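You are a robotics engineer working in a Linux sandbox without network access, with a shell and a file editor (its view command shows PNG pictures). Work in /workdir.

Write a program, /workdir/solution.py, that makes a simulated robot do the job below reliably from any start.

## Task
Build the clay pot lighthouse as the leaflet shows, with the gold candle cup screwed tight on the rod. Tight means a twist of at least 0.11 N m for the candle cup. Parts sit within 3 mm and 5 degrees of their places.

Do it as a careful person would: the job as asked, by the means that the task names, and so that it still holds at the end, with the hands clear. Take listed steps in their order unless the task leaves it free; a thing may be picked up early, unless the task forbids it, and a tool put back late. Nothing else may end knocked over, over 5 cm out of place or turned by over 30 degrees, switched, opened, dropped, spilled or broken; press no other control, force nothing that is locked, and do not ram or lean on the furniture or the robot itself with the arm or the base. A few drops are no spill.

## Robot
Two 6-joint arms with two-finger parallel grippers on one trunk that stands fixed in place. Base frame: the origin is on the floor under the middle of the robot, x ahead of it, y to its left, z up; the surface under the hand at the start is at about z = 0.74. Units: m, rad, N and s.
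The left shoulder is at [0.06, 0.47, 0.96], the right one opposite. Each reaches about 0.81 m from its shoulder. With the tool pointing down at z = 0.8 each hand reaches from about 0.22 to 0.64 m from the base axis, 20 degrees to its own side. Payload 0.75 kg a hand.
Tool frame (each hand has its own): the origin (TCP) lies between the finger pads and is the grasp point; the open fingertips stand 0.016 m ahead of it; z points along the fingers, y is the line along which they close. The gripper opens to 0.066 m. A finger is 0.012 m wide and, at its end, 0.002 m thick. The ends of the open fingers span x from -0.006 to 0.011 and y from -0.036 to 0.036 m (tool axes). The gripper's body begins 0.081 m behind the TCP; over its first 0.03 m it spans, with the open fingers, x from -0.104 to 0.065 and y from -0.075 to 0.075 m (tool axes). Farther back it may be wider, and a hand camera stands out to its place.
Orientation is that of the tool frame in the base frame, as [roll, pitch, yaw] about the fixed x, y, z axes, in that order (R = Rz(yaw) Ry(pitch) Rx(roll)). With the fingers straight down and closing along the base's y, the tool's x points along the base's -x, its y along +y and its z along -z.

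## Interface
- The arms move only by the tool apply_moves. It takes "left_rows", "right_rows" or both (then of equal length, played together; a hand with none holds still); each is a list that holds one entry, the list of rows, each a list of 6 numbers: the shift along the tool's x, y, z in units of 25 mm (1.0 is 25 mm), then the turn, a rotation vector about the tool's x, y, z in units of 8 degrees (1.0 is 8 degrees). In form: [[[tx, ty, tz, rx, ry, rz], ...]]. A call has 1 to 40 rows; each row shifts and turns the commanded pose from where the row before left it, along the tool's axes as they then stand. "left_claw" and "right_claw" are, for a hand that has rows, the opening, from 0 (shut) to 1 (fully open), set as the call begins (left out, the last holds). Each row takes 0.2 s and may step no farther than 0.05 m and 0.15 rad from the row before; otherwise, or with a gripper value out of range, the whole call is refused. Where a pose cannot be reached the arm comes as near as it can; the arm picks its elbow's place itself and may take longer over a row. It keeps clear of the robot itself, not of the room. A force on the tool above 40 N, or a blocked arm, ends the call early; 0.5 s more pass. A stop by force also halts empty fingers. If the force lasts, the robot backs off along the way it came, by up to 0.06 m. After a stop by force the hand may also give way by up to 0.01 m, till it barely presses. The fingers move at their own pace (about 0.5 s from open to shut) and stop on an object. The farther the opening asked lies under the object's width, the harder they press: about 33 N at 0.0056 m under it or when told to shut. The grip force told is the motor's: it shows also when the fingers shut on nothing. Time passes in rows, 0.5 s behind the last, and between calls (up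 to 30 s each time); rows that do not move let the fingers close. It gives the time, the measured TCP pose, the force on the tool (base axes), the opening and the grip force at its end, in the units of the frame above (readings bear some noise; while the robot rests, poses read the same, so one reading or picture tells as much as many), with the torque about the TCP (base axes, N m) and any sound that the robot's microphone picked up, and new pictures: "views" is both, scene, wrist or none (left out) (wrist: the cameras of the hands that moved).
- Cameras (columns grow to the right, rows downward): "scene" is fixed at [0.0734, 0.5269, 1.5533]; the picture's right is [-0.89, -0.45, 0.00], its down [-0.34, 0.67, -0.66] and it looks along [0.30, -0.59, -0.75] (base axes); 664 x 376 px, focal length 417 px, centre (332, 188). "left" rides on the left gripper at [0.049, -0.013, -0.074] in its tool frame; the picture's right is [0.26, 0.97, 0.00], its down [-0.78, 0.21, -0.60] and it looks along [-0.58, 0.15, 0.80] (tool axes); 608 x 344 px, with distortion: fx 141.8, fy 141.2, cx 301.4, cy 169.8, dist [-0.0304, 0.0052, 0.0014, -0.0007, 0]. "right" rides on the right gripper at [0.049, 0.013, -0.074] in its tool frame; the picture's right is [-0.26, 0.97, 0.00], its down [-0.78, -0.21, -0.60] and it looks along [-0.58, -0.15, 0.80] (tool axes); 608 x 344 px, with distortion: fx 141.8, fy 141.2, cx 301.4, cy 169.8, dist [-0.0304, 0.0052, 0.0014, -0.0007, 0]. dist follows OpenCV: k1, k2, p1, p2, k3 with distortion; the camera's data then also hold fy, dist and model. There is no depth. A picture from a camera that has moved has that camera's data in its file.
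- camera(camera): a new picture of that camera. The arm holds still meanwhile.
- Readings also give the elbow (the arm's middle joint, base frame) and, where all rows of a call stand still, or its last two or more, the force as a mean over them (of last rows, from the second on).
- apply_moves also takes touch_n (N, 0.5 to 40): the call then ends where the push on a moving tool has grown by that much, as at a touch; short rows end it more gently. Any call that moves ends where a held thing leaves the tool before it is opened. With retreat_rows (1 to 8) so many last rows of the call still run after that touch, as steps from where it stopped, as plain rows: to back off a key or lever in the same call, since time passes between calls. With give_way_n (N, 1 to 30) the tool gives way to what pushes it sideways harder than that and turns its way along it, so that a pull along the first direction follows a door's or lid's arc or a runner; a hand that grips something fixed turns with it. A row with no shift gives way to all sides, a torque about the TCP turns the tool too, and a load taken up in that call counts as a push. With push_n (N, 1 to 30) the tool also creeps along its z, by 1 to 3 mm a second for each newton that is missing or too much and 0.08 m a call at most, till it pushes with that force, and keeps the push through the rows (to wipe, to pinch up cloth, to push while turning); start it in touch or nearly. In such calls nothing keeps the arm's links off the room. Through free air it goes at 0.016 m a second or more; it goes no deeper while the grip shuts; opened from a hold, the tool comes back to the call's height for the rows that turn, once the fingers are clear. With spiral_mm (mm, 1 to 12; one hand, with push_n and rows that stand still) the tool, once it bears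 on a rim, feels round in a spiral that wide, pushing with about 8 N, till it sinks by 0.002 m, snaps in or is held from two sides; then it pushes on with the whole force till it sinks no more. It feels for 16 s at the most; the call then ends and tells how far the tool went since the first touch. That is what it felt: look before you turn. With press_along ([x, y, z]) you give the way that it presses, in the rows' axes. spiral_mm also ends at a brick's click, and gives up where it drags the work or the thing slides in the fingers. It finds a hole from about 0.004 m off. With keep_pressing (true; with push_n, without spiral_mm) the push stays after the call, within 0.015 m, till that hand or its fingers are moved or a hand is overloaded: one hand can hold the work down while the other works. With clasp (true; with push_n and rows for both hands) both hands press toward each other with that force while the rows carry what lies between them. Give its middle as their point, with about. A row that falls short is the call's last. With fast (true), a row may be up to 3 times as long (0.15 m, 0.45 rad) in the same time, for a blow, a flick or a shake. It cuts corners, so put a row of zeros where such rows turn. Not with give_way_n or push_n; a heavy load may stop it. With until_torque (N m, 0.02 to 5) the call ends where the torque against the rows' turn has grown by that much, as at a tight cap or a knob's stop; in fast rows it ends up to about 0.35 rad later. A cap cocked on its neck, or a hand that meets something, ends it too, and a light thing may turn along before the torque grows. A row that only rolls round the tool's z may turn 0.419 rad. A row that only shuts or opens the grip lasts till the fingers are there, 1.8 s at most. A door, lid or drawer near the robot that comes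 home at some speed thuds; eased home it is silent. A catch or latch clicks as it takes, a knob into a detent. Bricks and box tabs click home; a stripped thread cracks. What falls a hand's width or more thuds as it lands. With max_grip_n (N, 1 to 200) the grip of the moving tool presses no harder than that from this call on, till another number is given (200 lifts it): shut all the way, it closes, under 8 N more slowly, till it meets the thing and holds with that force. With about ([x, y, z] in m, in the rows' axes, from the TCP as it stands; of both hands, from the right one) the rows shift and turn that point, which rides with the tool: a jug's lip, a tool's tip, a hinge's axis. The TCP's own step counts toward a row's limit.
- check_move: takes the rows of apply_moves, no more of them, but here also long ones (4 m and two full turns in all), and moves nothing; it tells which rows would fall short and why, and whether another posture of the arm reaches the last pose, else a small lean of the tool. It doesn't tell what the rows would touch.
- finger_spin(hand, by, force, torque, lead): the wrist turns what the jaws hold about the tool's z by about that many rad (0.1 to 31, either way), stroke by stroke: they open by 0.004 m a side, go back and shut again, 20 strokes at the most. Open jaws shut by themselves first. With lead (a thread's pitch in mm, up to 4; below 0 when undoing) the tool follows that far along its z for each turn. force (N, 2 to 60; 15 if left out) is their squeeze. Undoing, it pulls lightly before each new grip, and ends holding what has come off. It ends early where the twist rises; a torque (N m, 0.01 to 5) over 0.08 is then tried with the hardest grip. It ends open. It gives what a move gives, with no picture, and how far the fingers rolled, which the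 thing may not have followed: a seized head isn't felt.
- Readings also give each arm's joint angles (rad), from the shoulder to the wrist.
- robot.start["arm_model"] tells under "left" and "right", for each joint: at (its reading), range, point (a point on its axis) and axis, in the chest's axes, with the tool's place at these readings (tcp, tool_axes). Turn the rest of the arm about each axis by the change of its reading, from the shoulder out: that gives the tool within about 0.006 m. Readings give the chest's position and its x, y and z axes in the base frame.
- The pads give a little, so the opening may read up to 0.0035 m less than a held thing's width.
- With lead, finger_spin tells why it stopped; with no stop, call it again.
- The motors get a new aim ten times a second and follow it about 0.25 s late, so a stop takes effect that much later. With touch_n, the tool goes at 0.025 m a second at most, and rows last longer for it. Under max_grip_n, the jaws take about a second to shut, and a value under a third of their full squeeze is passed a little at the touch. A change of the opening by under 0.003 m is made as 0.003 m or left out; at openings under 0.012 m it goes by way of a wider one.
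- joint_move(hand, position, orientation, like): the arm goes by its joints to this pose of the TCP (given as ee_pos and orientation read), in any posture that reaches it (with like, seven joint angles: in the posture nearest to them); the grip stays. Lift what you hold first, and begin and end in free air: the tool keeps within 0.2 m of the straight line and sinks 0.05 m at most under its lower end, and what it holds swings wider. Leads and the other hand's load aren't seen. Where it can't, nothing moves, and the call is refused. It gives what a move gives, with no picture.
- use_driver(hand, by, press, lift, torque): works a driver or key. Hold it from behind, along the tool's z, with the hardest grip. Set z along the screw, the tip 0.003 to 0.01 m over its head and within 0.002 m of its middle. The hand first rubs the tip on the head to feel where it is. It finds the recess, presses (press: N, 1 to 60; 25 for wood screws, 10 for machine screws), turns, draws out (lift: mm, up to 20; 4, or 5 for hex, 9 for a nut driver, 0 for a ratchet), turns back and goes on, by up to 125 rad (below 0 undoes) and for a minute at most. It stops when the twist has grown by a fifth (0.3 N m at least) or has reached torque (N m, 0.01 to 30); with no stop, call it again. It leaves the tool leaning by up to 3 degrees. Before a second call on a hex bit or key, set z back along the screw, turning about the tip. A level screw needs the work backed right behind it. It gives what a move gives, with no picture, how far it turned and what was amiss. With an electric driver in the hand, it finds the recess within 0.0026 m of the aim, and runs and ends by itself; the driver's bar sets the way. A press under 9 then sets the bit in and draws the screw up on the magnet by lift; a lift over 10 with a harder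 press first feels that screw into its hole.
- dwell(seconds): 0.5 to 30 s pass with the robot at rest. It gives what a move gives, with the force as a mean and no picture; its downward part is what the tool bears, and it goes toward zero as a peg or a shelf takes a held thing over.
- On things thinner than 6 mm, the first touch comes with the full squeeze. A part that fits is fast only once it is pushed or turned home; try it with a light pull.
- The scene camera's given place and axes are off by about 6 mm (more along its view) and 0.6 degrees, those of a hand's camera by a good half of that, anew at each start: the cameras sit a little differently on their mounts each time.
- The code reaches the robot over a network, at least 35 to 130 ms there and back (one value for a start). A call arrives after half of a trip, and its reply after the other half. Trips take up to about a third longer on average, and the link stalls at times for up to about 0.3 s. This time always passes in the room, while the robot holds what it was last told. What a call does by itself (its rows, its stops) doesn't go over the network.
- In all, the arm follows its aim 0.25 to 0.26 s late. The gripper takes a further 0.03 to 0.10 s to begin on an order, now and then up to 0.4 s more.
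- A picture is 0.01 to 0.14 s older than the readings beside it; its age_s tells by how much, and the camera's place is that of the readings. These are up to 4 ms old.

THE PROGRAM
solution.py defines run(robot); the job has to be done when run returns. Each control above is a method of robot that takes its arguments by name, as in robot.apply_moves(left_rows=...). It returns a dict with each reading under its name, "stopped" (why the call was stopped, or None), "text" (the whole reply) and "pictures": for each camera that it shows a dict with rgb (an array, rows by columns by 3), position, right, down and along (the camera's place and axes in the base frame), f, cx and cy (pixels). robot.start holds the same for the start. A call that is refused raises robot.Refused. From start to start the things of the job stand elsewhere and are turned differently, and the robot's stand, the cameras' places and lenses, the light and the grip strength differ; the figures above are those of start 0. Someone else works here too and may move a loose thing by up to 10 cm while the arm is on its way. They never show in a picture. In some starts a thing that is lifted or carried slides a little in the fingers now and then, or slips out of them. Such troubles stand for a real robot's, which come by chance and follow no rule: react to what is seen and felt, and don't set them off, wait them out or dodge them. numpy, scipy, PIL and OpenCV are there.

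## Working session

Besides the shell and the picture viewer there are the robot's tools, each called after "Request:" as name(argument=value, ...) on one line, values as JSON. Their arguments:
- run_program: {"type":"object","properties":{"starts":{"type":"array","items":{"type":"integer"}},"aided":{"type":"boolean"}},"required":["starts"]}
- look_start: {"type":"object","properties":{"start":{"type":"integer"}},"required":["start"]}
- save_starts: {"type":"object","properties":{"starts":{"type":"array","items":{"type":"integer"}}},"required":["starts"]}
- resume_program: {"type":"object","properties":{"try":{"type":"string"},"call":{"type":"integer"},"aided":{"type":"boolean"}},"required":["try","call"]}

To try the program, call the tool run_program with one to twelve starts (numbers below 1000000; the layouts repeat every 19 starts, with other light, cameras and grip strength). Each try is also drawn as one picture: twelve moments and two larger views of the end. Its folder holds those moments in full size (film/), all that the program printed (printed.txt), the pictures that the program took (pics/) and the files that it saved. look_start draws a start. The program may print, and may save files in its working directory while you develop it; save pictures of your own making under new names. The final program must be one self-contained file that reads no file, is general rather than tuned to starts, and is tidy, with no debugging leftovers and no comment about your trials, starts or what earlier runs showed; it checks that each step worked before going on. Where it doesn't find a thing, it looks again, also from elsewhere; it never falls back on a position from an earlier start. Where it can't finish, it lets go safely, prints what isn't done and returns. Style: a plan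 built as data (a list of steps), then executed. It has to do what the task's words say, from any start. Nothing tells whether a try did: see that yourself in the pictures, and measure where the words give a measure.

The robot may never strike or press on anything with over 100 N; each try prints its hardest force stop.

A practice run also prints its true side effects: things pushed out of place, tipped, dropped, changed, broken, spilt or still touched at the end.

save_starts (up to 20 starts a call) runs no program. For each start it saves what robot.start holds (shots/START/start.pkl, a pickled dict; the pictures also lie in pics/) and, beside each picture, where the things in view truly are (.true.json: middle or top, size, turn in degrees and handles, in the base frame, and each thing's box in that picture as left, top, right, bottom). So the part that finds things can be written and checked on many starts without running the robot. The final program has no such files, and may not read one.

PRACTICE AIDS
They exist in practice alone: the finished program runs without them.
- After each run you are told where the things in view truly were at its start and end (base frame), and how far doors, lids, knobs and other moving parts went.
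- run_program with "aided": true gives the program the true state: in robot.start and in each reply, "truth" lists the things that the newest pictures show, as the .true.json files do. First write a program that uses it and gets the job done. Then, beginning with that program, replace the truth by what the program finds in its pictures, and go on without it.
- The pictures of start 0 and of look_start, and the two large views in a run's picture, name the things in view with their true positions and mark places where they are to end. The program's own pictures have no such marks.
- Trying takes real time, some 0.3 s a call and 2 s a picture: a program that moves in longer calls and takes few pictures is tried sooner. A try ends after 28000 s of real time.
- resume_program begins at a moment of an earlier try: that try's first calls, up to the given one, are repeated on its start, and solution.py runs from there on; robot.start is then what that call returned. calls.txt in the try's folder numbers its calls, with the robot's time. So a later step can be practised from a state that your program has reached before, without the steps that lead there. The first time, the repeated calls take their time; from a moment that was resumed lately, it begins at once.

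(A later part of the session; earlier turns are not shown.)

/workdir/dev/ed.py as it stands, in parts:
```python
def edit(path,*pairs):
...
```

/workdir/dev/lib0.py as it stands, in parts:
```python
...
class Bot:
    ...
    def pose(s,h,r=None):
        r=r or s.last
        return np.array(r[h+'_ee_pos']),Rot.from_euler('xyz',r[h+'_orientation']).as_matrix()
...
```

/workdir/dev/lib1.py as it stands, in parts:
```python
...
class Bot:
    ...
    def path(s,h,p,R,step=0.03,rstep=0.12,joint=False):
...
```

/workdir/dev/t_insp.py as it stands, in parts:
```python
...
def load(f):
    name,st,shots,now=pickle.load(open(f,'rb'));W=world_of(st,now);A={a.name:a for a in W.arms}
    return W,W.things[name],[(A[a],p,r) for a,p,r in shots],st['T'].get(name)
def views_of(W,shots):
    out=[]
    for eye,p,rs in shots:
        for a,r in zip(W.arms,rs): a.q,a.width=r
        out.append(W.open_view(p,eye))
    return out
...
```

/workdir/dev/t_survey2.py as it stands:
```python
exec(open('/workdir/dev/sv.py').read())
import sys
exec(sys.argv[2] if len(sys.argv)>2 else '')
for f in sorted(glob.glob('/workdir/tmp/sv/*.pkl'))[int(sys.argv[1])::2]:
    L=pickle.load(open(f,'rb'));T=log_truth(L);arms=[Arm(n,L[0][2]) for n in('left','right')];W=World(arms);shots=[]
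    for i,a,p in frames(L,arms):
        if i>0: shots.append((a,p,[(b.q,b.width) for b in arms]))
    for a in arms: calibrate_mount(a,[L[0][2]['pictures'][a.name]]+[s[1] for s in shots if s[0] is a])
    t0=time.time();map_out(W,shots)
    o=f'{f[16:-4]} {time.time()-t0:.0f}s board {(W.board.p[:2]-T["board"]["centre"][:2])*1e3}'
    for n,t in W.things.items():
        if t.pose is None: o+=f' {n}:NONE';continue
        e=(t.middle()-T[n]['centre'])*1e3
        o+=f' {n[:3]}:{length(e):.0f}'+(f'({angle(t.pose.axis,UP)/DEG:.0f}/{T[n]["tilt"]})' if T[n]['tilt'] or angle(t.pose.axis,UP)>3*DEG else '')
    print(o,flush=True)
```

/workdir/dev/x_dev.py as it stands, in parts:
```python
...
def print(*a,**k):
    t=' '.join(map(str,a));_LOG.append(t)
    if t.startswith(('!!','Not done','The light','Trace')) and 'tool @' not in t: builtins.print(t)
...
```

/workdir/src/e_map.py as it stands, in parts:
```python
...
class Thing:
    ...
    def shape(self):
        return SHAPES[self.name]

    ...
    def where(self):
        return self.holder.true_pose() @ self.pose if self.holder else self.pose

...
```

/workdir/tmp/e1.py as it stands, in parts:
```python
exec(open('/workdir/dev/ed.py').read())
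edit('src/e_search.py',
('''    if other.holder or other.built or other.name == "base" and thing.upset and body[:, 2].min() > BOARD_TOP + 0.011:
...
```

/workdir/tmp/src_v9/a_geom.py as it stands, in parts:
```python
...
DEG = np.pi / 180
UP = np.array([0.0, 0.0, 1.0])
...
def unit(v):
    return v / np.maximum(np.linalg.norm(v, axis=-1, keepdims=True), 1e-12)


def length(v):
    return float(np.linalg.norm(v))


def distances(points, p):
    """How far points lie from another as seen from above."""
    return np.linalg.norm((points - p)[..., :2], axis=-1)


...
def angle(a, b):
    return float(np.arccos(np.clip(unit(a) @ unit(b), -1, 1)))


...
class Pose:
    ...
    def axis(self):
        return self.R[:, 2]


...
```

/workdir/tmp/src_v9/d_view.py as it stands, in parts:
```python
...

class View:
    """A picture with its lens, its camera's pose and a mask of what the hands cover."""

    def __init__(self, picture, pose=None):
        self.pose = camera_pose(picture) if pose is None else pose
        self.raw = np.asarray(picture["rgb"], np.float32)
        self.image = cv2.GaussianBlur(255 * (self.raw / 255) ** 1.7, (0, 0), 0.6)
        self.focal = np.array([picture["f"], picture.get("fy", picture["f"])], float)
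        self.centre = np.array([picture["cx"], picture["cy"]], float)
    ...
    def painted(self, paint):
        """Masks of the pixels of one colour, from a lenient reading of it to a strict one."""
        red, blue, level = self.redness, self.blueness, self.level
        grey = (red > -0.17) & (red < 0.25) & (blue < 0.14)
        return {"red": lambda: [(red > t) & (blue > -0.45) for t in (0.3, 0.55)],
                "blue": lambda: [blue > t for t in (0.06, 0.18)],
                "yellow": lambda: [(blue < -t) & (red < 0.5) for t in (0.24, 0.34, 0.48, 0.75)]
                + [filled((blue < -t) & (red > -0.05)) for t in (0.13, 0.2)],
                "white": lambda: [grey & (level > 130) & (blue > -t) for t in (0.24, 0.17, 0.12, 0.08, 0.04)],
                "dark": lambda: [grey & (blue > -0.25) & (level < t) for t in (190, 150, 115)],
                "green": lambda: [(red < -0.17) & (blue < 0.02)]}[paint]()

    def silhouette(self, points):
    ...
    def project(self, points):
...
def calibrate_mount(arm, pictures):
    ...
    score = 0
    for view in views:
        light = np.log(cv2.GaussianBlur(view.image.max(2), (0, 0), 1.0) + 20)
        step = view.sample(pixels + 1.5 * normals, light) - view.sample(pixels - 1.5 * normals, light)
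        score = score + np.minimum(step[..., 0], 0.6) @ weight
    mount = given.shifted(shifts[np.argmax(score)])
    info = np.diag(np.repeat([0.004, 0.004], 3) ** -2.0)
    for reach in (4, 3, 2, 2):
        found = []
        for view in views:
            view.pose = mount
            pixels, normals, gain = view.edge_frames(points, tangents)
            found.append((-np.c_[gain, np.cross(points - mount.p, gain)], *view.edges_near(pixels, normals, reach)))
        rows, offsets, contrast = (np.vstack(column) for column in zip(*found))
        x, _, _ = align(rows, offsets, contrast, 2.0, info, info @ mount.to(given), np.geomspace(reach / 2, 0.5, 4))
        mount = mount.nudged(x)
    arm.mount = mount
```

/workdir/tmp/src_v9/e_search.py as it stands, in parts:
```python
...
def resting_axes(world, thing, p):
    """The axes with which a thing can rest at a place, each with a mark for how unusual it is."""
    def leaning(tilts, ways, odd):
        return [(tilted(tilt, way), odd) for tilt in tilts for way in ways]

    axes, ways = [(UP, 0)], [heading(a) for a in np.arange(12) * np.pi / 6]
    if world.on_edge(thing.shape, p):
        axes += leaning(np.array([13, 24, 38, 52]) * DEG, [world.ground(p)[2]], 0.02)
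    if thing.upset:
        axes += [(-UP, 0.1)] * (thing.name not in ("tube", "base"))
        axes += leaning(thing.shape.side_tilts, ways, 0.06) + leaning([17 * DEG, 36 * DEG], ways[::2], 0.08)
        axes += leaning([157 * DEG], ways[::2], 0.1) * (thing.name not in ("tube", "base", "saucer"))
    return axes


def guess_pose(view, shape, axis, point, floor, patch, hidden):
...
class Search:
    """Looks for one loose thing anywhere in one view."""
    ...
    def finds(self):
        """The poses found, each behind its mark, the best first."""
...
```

View /workdir/tmp/a.png

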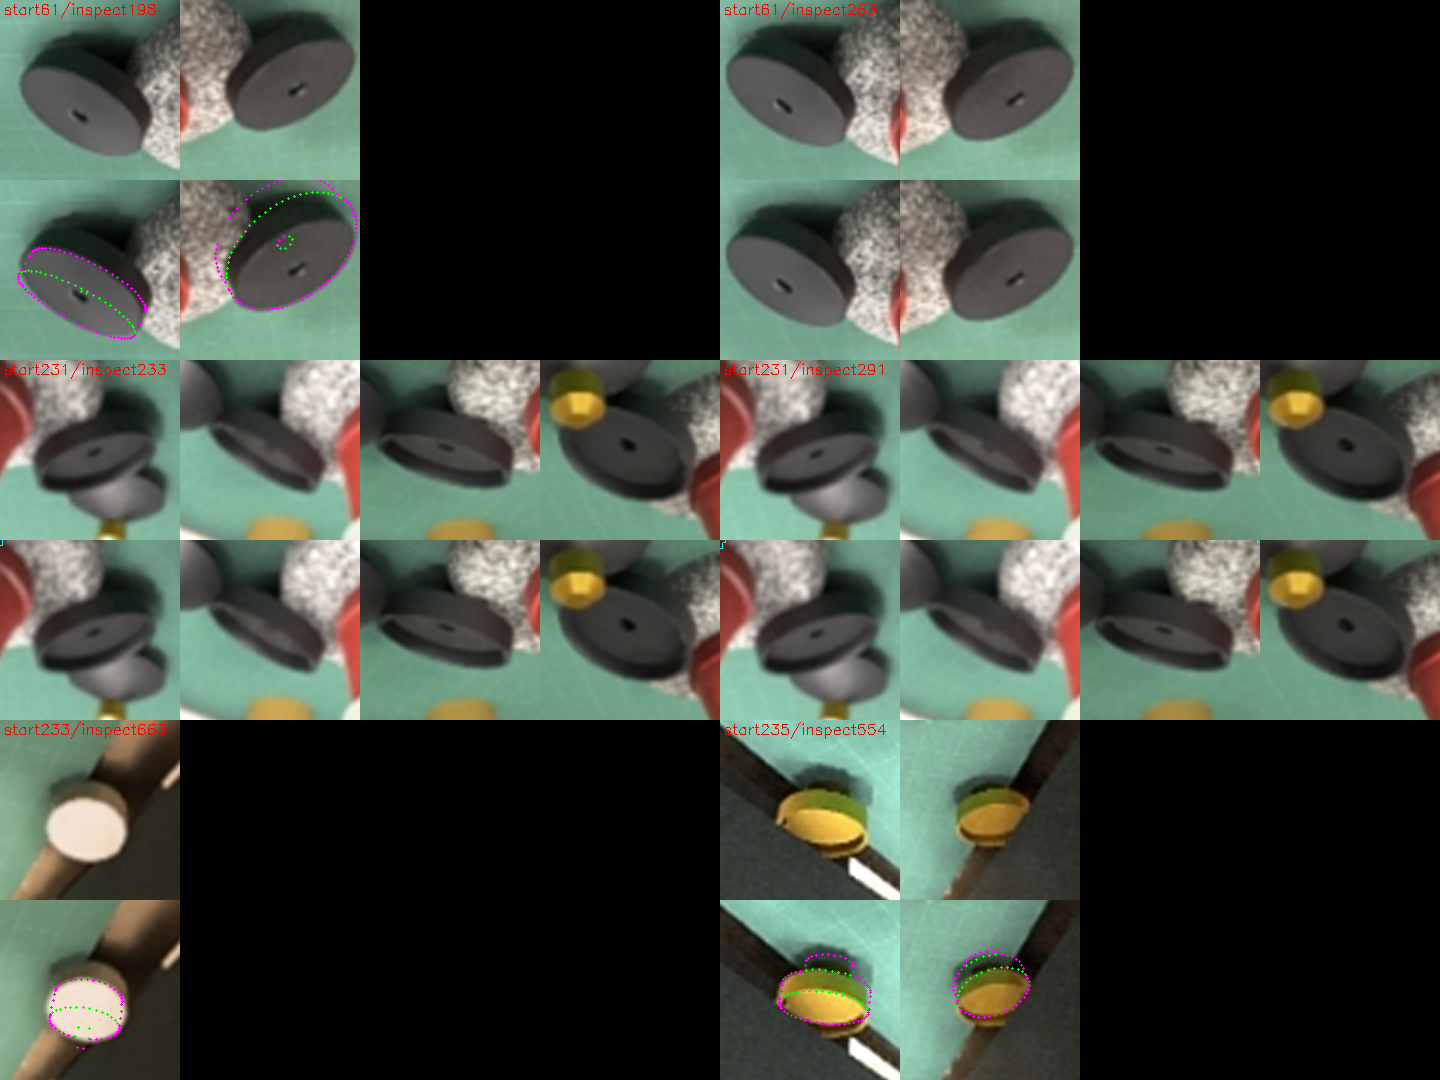

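```bash
cd /workdir; cat > tmp/f6.py <<'E'
import sys;sys.path.insert(0,'dev')
from t_insp import *
out=[]
for f in sys.argv[1:]:
    W,t,shots,T=load(f'runs/{f}.pkl');print(f,T['centre'],T['tilt']);row=[]
    for v in views_of(W,shots):
        S=Search(W,v,t);j=S.judge;notes=[]
        def spy(pose,cov,patch):
            r=j(pose,cov,patch);c=r[1]([0,0,t.shape.height/2]);notes.append(f'{angle(pose.axis,UP)/DEG:.0f}>{angle(r[1].axis,UP)/DEG:.0f}/{length(c-T["centre"])*1e3:.0f}mm:{r[0]:.2f}');return r
        S.judge=spy;S.finds();print(' ',len(S.patches),' '.join(notes))
        x,y=v.project(np.array(T['centre'])).astype(int);h=45;k=2;x=np.clip(x,h,607-h);y=np.clip(y,h,343-h)
        im=v.raw[:,:,::-1].astype('u1').copy();m=np.any(v.painted(t.shape.paint),0);a=im.copy();a[m]=(255,0,255);a[S.hidden>0]=(255,255,0)
        for p,_ in S.patches: cv2.drawContours(im,cv2.findContours(p,0,1)[0],-1,(0,0,255),1)
        row.append(np.vstack([cv2.resize(b[y-h:y+h,x-h:x+h],None,fx=k,fy=k,interpolation=0) for b in (im,a)]))
    out+=row
while len(out)%7: out.append(out[0]*0)
cv2.imwrite('tmp/a.png',np.vstack([np.hstack(out[i:i+7]) for i in range(0,len(out),7)]))
E
OMP_NUM_THREADS=1 python3 tmp/f6.py 038_start61/inspect263 038_start231/inspect233 038_start231/inspect480 035_start61/inspect283
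```

```text
038_start61/inspect263 [0.297, -0.091, 0.765] 159
  2 36>28/97mm:0.44 17>19/101mm:0.28 0>2/101mm:0.38 90>90/44mm:0.00 90>90/44mm:0.00 17>17/102mm:0.00 17>17/102mm:0.00 90>90/46mm:0.00 90>90/46mm:0.00 180>177/101mm:0.37
  2 90>90/53mm:0.00 90>90/53mm:0.00 90>90/52mm:0.00 90>90/52mm:0.00 36>36/36mm:0.00 90>90/54mm:0.00 90>90/54mm:0.00 90>90/50mm:0.00 90>90/50mm:0.00 36>36/39mm:0.00
038_start231/inspect233 [0.463, 0.049, 0.768] 26
  2 90>90/81mm:0.00 90>90/82mm:0.00 90>90/81mm:0.00 90>90/81mm:0.00 36>36/89mm:0.00 36>24/88mm:0.05 17>17/90mm:0.00 90>90/85mm:0.00 90>90/84mm:0.00 90>90/85mm:0.00
  4 0>0/16mm:0.00 17>17/6mm:0.00 17>17/6mm:0.00 180>180/16mm:0.00 36>36/15mm:0.00 0>0/153mm:0.00 0>0/21mm:0.00 17>17/6mm:0.00 17>17/6mm:0.00 180>180/21mm:0.00
  3 90>90/51mm:0.00 90>90/51mm:0.00 90>90/52mm:0.00 90>90/53mm:0.00 90>90/50mm:0.00 90>90/50mm:0.00 17>17/17mm:0.00 36>36/39mm:0.00 17>17/17mm:0.00 90>90/51mm:0.00
  3 90>90/30mm:0.00 90>90/30mm:0.00 90>90/29mm:0.00 90>90/29mm:0.00 90>90/34mm:0.00 90>90/34mm:0.00 36>36/19mm:0.00 90>90/32mm:0.00 90>90/32mm:0.00 36>31/21mm:1.01
038_start231/inspect480 [0.464, 0.05, 0.768] 26
  4 0>0/24mm:0.00 17>17/9mm:0.00 180>147/15mm:1.09 17>28/20mm:1.04 90>90/80mm:0.00 90>84/75mm:1.11 90>90/79mm:0.00 90>90/79mm:0.00 36>28/21mm:1.03 36>23/88mm:0.08
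  3 0>0/18mm:0.00 17>17/5mm:0.00 17>17/6mm:1.02 180>162/6mm:1.15 17>17/5mm:0.00 0>12/23mm:1.00 17>13/10mm:0.88 180>180/20mm:0.00 17>17/5mm:0.00 36>36/11mm:0.00
  3 0>0/18mm:0.00 90>90/50mm:0.00 90>90/51mm:0.00 17>19/7mm:1.12 180>180/18mm:0.00 17>17/5mm:0.00 90>90/52mm:0.00 90>90/52mm:0.00 90>90/50mm:0.00 90>90/50mm:0.00
  3 90>104/36mm:1.05 90>76/36mm:1.07 90>76/36mm:1.13 90>90/31mm:0.00 17>17/10mm:0.00 36>34/14mm:0.98 36>36/16mm:0.00 90>90/30mm:0.00 36>36/16mm:0.00 90>90/30mm:0.00
035_start61/inspect283 [0.451, -0.16, 0.77] 147
  5 90>89/85mm:1.08 90>91/86mm:1.07 90>87/76mm:1.41 90>90/82mm:0.00 36>38/76mm:1.42 17>4/75mm:1.43 90>96/80mm:1.26 90>91/82mm:1.53 0>0/124mm:0.00 36>36/84mm:0.00
  5 90>90/93mm:0.00 90>94/88mm:1.20 90>90/92mm:0.00 90>111/77mm:1.17 90>90/92mm:0.00 90>90/91mm:0.00 90>84/93mm:0.99 90>94/93mm:0.98 36>38/83mm:1.23 90>90/99mm:0.00
  5 17>30/12mm:1.27 17>29/12mm:1.24 17>29/12mm:1.24 0>24/11mm:1.17 90>90/50mm:0.00 90>90/51mm:0.00 0>1/135mm:0.85 36>36/22mm:0.00 17>29/12mm:1.27 90>90/38mm:0.00
  4 36>40/22mm:1.22 36>50/18mm:1.31 17>17/11mm:0.00 17>26/6mm:1.24 90>73/22mm:1.27 90>111/20mm:1.30 90>77/23mm:1.20 90>106/21mm:1.22 90>84/25mm:1.22 90>96/25mm:1.23
```

View /workdir/tmp/a.png

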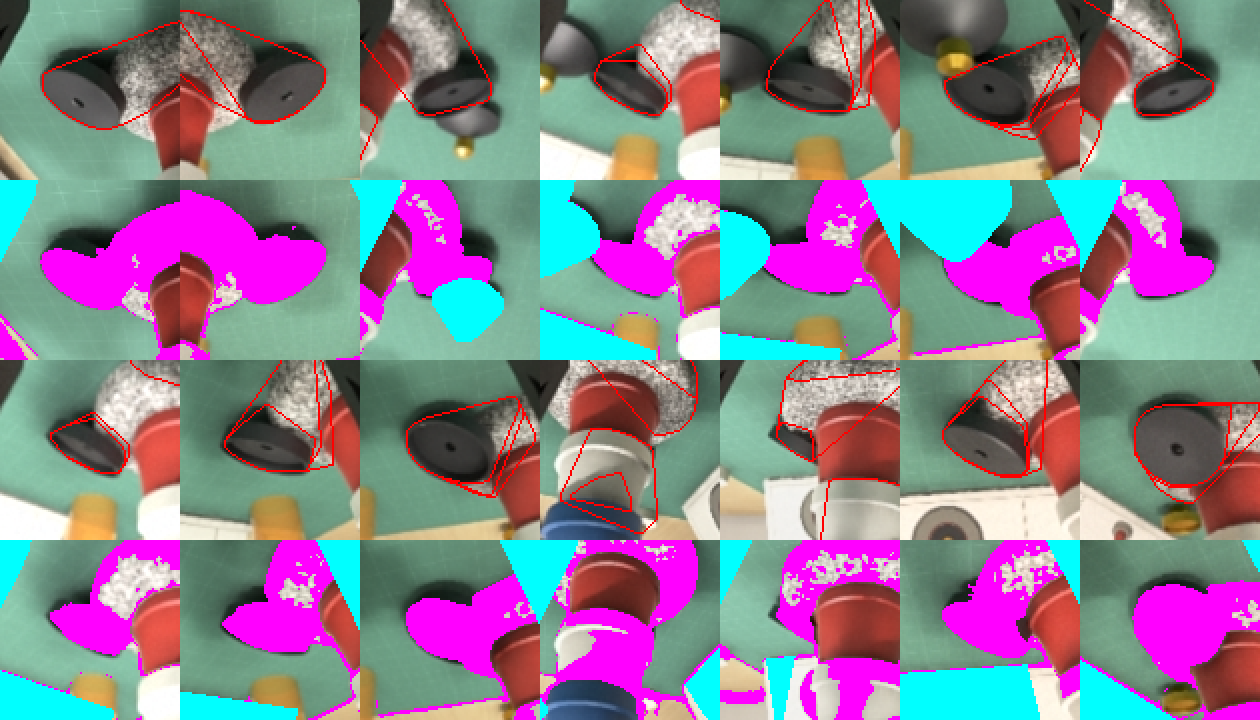

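```bash
cd /workdir; cp -r src tmp/src_v10; export OMP_NUM_THREADS=1; (python3 dev/t_insp.py > tmp/insp0.txt &) ; sleep 3; cat > tmp/e7.py <<'E'
exec(open('dev/ed.py').read())
edit('src/d_view.py',
('''                "dark": lambda: [grey & (blue > -0.25) & (level < t) for t in (190, 150, 115)],
''','''                "dark": lambda: [grey & (blue > -0.25) & (level < t) for t in (190, 150, 115)]
                + [solid(grey & (level < t) | (level < 0.4 * t) & (red < 0.25)) for t in (110, 80)],
'''),
('''class View:''','''def solid(mask):
    """A mask without its narrow parts, such as the speckles of the base."""
    return cv2.morphologyEx(mask.astype(np.uint8), cv2.MORPH_OPEN, np.ones((7, 7), np.uint8)) > 0


class View:'''))
edit('src/e_search.py',
('''        axes += leaning([157 * DEG], ways[::2], 0.1) * (thing.name not in ("tube", "base", "saucer"))
''','''        axes += leaning([157 * DEG], ways[::2], 0.1) * (thing.name not in ("tube", "base", "saucer"))
        if world.base.pose is not None and distances(p, world.base.where().p) < 0.07 + thing.shape.radius:
            axes += leaning(np.array([22, 32, 45, 60]) * DEG, [unit((p - world.base.where().p) * [1, 1, 0])], 0.03)
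'''),
('''        found = []
        for _, odd, doubt, pose, patch in sorted(guesses, key=lambda guess: -guess[0])[:10]:
            cov =''','''        found, tried = [], Counter()
        for _, odd, doubt, pose, patch in sorted(guesses, key=lambda guess: -guess[0]):
            kind = round(pose.axis[2], 2)
            if len(found) == (14 if thing.upset else 10) or thing.upset and tried[kind] == 3:
                continue
            tried[kind] += 1
            cov ='''))
E
python3 tmp/e7.py; python3 dev/t_insp.py > tmp/insp1.txt; cat tmp/insp0.txt; echo; cat tmp/insp1.txt
```

```text
035_start59/inspect326.pkl cup 4 true [0.376, -0.003, 0.76] 180 est [ 0.372 -0.004  0.759] 0
035_start59/inspect495.pkl cup 4 true [0.483, 0.031, 0.76] 0 est None
035_start61/inspect221.pkl saucer 4 true [0.451, -0.16, 0.77] 147 est [ 0.444 -0.164  0.765] 160
035_start61/inspect283.pkl saucer 4 true [0.451, -0.16, 0.77] 147 est [ 0.442 -0.166  0.768] 33
035_start61/inspect803.pkl candle 2 true [0.262, -0.043, 0.768] 90 est None
035_start66/inspect958.pkl roof 4 true [0.509, -0.283, 0.766] 128 est None
035_start68/inspect321.pkl cup 4 true [0.57, 0.22, 0.765] 51 est [0.569 0.219 0.765] 32
035_start70/inspect315.pkl cup 4 true [0.435, 0.073, 0.76] 0 est [0.432 0.072 0.764] 10
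038_start231/inspect233.pkl saucer 4 true [0.463, 0.049, 0.768] 26 est None
038_start231/inspect291.pkl saucer 4 true [0.463, 0.049, 0.768] 26 est None
038_start231/inspect333.pkl saucer 4 true [0.463, 0.049, 0.768] 26 est None
038_start231/inspect375.pkl saucer 4 true [0.463, 0.049, 0.768] 26 est None
038_start231/inspect480.pkl saucer 4 true [0.464, 0.05, 0.768] 26 est None
038_start233/inspect616.pkl candle 1 true [0.19, -0.259, 0.756] 159 est [ 0.182 -0.236  0.763] 12
038_start233/inspect663.pkl candle 1 true [0.19, -0.259, 0.756] 159 est [ 0.186 -0.241  0.763] 15
038_start233/inspect696.pkl candle 1 true [0.19, -0.259, 0.756] 159 est [ 0.184 -0.244  0.747] 166
038_start233/inspect729.pkl candle 1 true [0.19, -0.259, 0.756] 159 est [ 0.185 -0.239  0.762] 15
038_start233/inspect761.pkl candle 1 true [0.19, -0.259, 0.756] 159 est [ 0.185 -0.239  0.762] 14
038_start235/inspect442.pkl cup 2 true [0.19, 0.134, 0.76] 0 est [0.193 0.127 0.754] 10
038_start235/inspect481.pkl cup 2 true [0.19, 0.134, 0.76] 0 est [0.194 0.13  0.755] 10
038_start235/inspect554.pkl cup 2 true [0.19, 0.134, 0.76] 0 est [0.194 0.129 0.754] 10
038_start235/inspect630.pkl cup 2 true [0.19, 0.134, 0.76] 0 est [0.194 0.129 0.754] 9
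038_start235/inspect706.pkl cup 2 true [0.19, 0.134, 0.76] 0 est [0.195 0.129 0.761] 26
038_start59/inspect239.pkl saucer 4 true [0.53, -0.212, 0.755] 0 est [ 0.44  -0.17   0.755] 0
038_start61/inspect198.pkl saucer 2 true [0.297, -0.091, 0.765] 159 est [ 0.289 -0.11   0.765] 24
038_start61/inspect227.pkl saucer 2 true [0.297, -0.091, 0.765] 159 est [ 0.289 -0.114  0.758] 25
038_start61/inspect263.pkl saucer 2 true [0.297, -0.091, 0.765] 159 est None
038_start61/inspect298.pkl saucer 2 true [0.297, -0.091, 0.765] 159 est None
038_start61/inspect333.pkl saucer 2 true [0.297, -0.091, 0.765] 159 est None
038_start61/inspect368.pkl saucer 2 true [0.297, -0.091, 0.765] 159 est None
038_start66/inspect355.pkl cup 2 true [0.377, 0.329, 0.752] 0 est [0.364 0.394 0.752] 180
97 bad 31

035_start59/inspect326.pkl cup 4 true [0.376, -0.003, 0.76] 180 est [ 0.374 -0.005  0.752] 14
035_start59/inspect495.pkl cup 4 true [0.483, 0.031, 0.76] 0 est None
035_start66/inspect958.pkl roof 4 true [0.509, -0.283, 0.766] 128 est None
035_start68/inspect321.pkl cup 4 true [0.57, 0.22, 0.765] 51 est [0.569 0.218 0.765] 29
035_start70/inspect315.pkl cup 4 true [0.435, 0.073, 0.76] 0 est [0.432 0.072 0.764] 10
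038_start233/inspect616.pkl candle 1 true [0.19, -0.259, 0.756] 159 est [ 0.182 -0.236  0.763] 12
038_start233/inspect663.pkl candle 1 true [0.19, -0.259, 0.756] 159 est [ 0.186 -0.241  0.763] 15
038_start233/inspect696.pkl candle 1 true [0.19, -0.259, 0.756] 159 est [ 0.184 -0.244  0.747] 166
038_start233/inspect729.pkl candle 1 true [0.19, -0.259, 0.756] 159 est [ 0.185 -0.239  0.762] 15
038_start233/inspect761.pkl candle 1 true [0.19, -0.259, 0.756] 159 est [ 0.185 -0.239  0.762] 14
038_start235/inspect442.pkl cup 2 true [0.19, 0.134, 0.76] 0 est [0.193 0.127 0.754] 10
038_start235/inspect481.pkl cup 2 true [0.19, 0.134, 0.76] 0 est [0.194 0.13  0.755] 10
038_start235/inspect554.pkl cup 2 true [0.19, 0.134, 0.76] 0 est [0.194 0.129 0.754] 10
038_start235/inspect630.pkl cup 2 true [0.19, 0.134, 0.76] 0 est [0.194 0.129 0.754] 9
038_start235/inspect706.pkl cup 2 true [0.19, 0.134, 0.76] 0 est [0.195 0.129 0.761] 26
038_start59/inspect239.pkl saucer 4 true [0.53, -0.212, 0.755] 0 est [ 0.44  -0.17   0.755] 0
038_start66/inspect355.pkl cup 2 true [0.377, 0.329, 0.752] 0 est [0.364 0.394 0.752] 180
97 bad 17
```

```bash
cd /workdir; grep -h "^!!\|^  inspect " runs/038_start59/dev.txt runs/038_start66/dev.txt runs/038_start230/dev.txt runs/038_start236/dev.txt | cut -c1-130;  sed -n '/^!! drop cup/,/== 7/p' runs/038_start230/dev.txt | grep "^  pick\|^  set_down" | cut -c1-130
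```

```text
!! drop saucer from [ 0.442 -0.169  0.891] at 4/15 base [ 0.416 -0.072] -> [0.443, -0.168, 0.755] tilt 0
!! put on the saucer: the held thing left the tool @220
  inspect saucer @239-271 true [0.53, -0.212, 0.755] tilt 0 est [ 0.44  -0.17   0.755] tilt 0
  inspect saucer @274-287 true [0.53, -0.212, 0.755] tilt 0 est [ 0.528 -0.213  0.755] tilt 0
!! drop cup from [ 0.384 -0.029  0.955] at 22/30 base [ 0.416 -0.072] -> [0.374, -0.012, 0.765] tilt 51
!! start the cup on the rod: the held thing left the tool @353
  inspect cup @370-402 true [0.374, -0.012, 0.765] tilt 51 est [ 0.373 -0.012  0.765] tilt 51
!! drop candle from [ 0.5   -0.262  0.967] at 6/15 base [ 0.414 -0.077] -> [0.514, -0.254, 0.765] tilt 0
!! put the candle in the cup: the held thing left the tool @723
  inspect candle @728-736 true [0.514, -0.254, 0.765] tilt 0 est [ 0.512 -0.254  0.765] tilt 0
!! drop roof from [ 0.468 -0.292  0.9  ] at 7/23 base [ 0.414 -0.078] -> [0.513, -0.294, 0.77] tilt 0
!! put the roof on the tube: the held thing left the tool @850
  inspect roof @855-863 true [0.513, -0.294, 0.77] tilt 0 est [ 0.511 -0.295  0.769] tilt 1
!! drop saucer from [ 0.439 -0.256  0.846] at 2/15 base [ 0.457 -0.112] -> [0.441, -0.256, 0.755] tilt 0
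!! put on the saucer: the held thing left the tool @246
  inspect saucer @251-264 true [0.441, -0.256, 0.755] tilt 0 est [ 0.439 -0.255  0.755] tilt 0
!! start the cup on the rod: stopped in row 10 (left hand): the held thing left the tool; the commanded pose is now the measured o
  inspect cup @355-365 true [0.377, 0.329, 0.752] tilt 0 est [0.364 0.394 0.752] tilt 180
  inspect cup @405-419 true [0.397, 0.071, 0.76] tilt 0 est [0.395 0.072 0.761] tilt 0
!! drop cup from [ 0.456 -0.112  0.977] at 12/14 base [ 0.458 -0.112] -> [0.46, -0.113, 0.918] tilt 0
!! start the cup on the rod: the held thing left the tool @442
!! drop candle from [ 0.411 -0.152  0.97 ] at 10/16 base [ 0.45  -0.118] -> [0.28, -0.254, 0.765] tilt 0
!! put the candle in the cup: the held thing left the tool @731
  inspect candle @750-776 true [0.28, -0.254, 0.765] tilt 0 est [ 0.279 -0.252  0.765] tilt 0
!! drop roof from [ 0.497 -0.229  1.   ] at 8/16 base [ 0.45  -0.117] -> [0.558, -0.198, 0.77] tilt 0
!! put the roof on the tube: the held thing left the tool @874
  inspect roof @879-892 true [0.558, -0.198, 0.77] tilt 0 est [ 0.557 -0.198  0.77 ] tilt 0
!! put the roof on the tube: stopped in row 7 (right hand): the held thing left the tool; the commanded pose is now the measured o
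  inspect roof @913-926 true [0.555, -0.195, 0.77] tilt 0 est [ 0.553 -0.195  0.77 ] tilt 0
!! drop saucer from [ 0.467 -0.2    0.837] at 1/14 base [ 0.414 -0.071] -> [0.468, -0.197, 0.755] tilt 0
!! put on the saucer: the held thing left the tool @200
  inspect saucer @205-221 true [0.468, -0.197, 0.755] tilt 0 est [ 0.466 -0.199  0.755] tilt 0
!! drop cup from [ 0.381 -0.02   0.958] at 21/29 base [ 0.414 -0.07 ] -> [0.278, 0.091, 0.76] tilt 180
!! start the cup on the rod: the held thing left the tool @290
  inspect cup @307-333 true [0.278, 0.091, 0.76] tilt 180 est [0.279 0.09  0.761] tilt 180
  inspect cup @360-370 true [0.265, 0.122, 0.765] tilt 51 est [0.265 0.119 0.765] tilt 50
!! drop candle from [ 0.527 -0.363  0.834] at 1/15 base [ 0.406 -0.08 ] -> [0.536, -0.354, 0.756] tilt 0
!! put the candle in the cup: the held thing left the tool @682
  inspect candle @687-695 true [0.536, -0.354, 0.756] tilt 0 est [ 0.532 -0.355  0.756] tilt 0
!! drop roof from [ 0.438 -0.347  0.846] at 3/22 base [ 0.406 -0.08 ] -> [0.504, -0.331, 0.762] tilt 2
!! put the roof on the tube: the held thing left the tool @798
  inspect roof @803-811 true [0.504, -0.331, 0.762] tilt 2 est [ 0.501 -0.332  0.762] tilt 3
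!! drop saucer from [ 0.363 -0.056  0.937] at 12/12 base [ 0.365 -0.057] -> [0.363, -0.051, 0.903] tilt 0
!! put on the saucer: the held thing left the tool @240
!! drop cup from [0.363 0.034 0.93 ] at 16/27 base [ 0.365 -0.056] -> [0.361, 0.037, 0.76] tilt 0
!! start the cup on the rod: the held thing left the tool @273
  inspect cup @290-322 true [0.361, 0.037, 0.76] tilt 0 est [0.363 0.032 0.761] tilt 0
!! drop candle from [ 0.36  -0.064  0.95 ] at 18/18 base [ 0.359 -0.061] -> [0.357, -0.055, 0.934] tilt 0
!! put the candle in the cup: the held thing left the tool @638
!! drop roof from [ 0.466 -0.263  0.961] at 12/28 base [ 0.358 -0.061] -> [0.497, -0.242, 0.77] tilt 0
!! put the roof on the tube: the held thing left the tool @710
  inspect roof @735-745 true [0.497, -0.242, 0.77] tilt 0 est [ 0.498 -0.246  0.77 ] tilt 0
  pick cup right lean 136 lam 136 tool 44 tilt 180 q [1.026 0.833 1.494 1.249 0.518 1.418] score 0.92 @333
  set_down cup [0.268 0.146 0.77 ] tilt 90 @347
  pick cup left lean 40 lam 40 tool 16 tilt 50 q [ 1.066  0.648  1.611 -0.014  1.154 -1.277] score 1.38 @370
```

```bash
cd /workdir && ls && ls src dev tmp | head -120 && cat dev/mk.sh && wc -l src/*.py && cat dev/sv2.sh
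```

```text
__pycache__
dev
montage.py
pics
runs
shots
solution.py
src
start0
tmp
dev:
bundle.py
cal0.py
cal1.py
calls.py
cmds.py
crop.py
crops.py
dips.py
ed.py
ends.py
events.py
fing0.py
fing1.py
fric.py
kin1.py
kinfit.py
lagstat.py
leaf.py
lib0.py
lib1.py
load.py
mk.sh
mk_sv.py
mkodd.py
mkset.py
mock.py
moved.py
pics.py
prof0.py
prof1.py
quant.py
replay.py
replay0.py
rows.py
see.py
seed.py
sh.sh
sh2.sh
sh3.sh
shadow.py
slips.py
state.py
strip.py
sv.py
sv2.sh
t_fit.py
t_flip.py
t_insp.py
t_odd.py
t_plan.py
t_prof.py
t_prof2.py
t_roof.py
t_side.py
t_site.py
t_survey.py
t_survey2.py
t_tilt.py
truth.py
vis0.py
x1.py
x1a.py
x1b.py
x1c.py
x1d.py
x1e.py
x1f.py
x2.py
x_common.py
x_dev.py
x_drop.py
x_exp.py

src:
a_geom.py
b_parts.py
c_arm.py
d_view.py
e_map.py
e_search.py
f_move.py
g_room.py
h_plan.py
i_build.py
j_run.py

tmp:
a.png
a.txt
b.png
b.txt
c.png
c0.png
c1.png
cams.pkl
cams1.pkl
cols.pkl
e1.py
e1.txt
e2.py
e2.txt
e3.py
e4.py
e5.py
e6.py
e7.py
ends.png
err1.pkl
ev
f1.py
f2.py
f3.py
f4.py
f5.py
f6.py
fitres.pkl
insp0.txt
insp1.txt
lagrows.pkl
#!/bin/bash
# usage: mk.sh extra files -> solution.py
cd /workdir; cat src/*.py "$@" > solution.py; python3 -m py_compile solution.py && wc -l solution.py
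   119 src/a_geom.py
   135 src/b_parts.py
   157 src/c_arm.py
   255 src/d_view.py
   280 src/e_map.py
   316 src/e_search.py
   136 src/f_move.py
   123 src/g_room.py
   208 src/h_plan.py
   557 src/i_build.py
    43 src/j_run.py
  2329 total
cd /workdir; export OMP_NUM_THREADS=1
python3 dev/t_survey2.py 0 "$1" > tmp/o1.txt 2>&1 & python3 dev/t_survey2.py 1 "$1" > tmp/o2.txt 2>&1; wait; cat tmp/o1.txt tmp/o2.txt | sort
```

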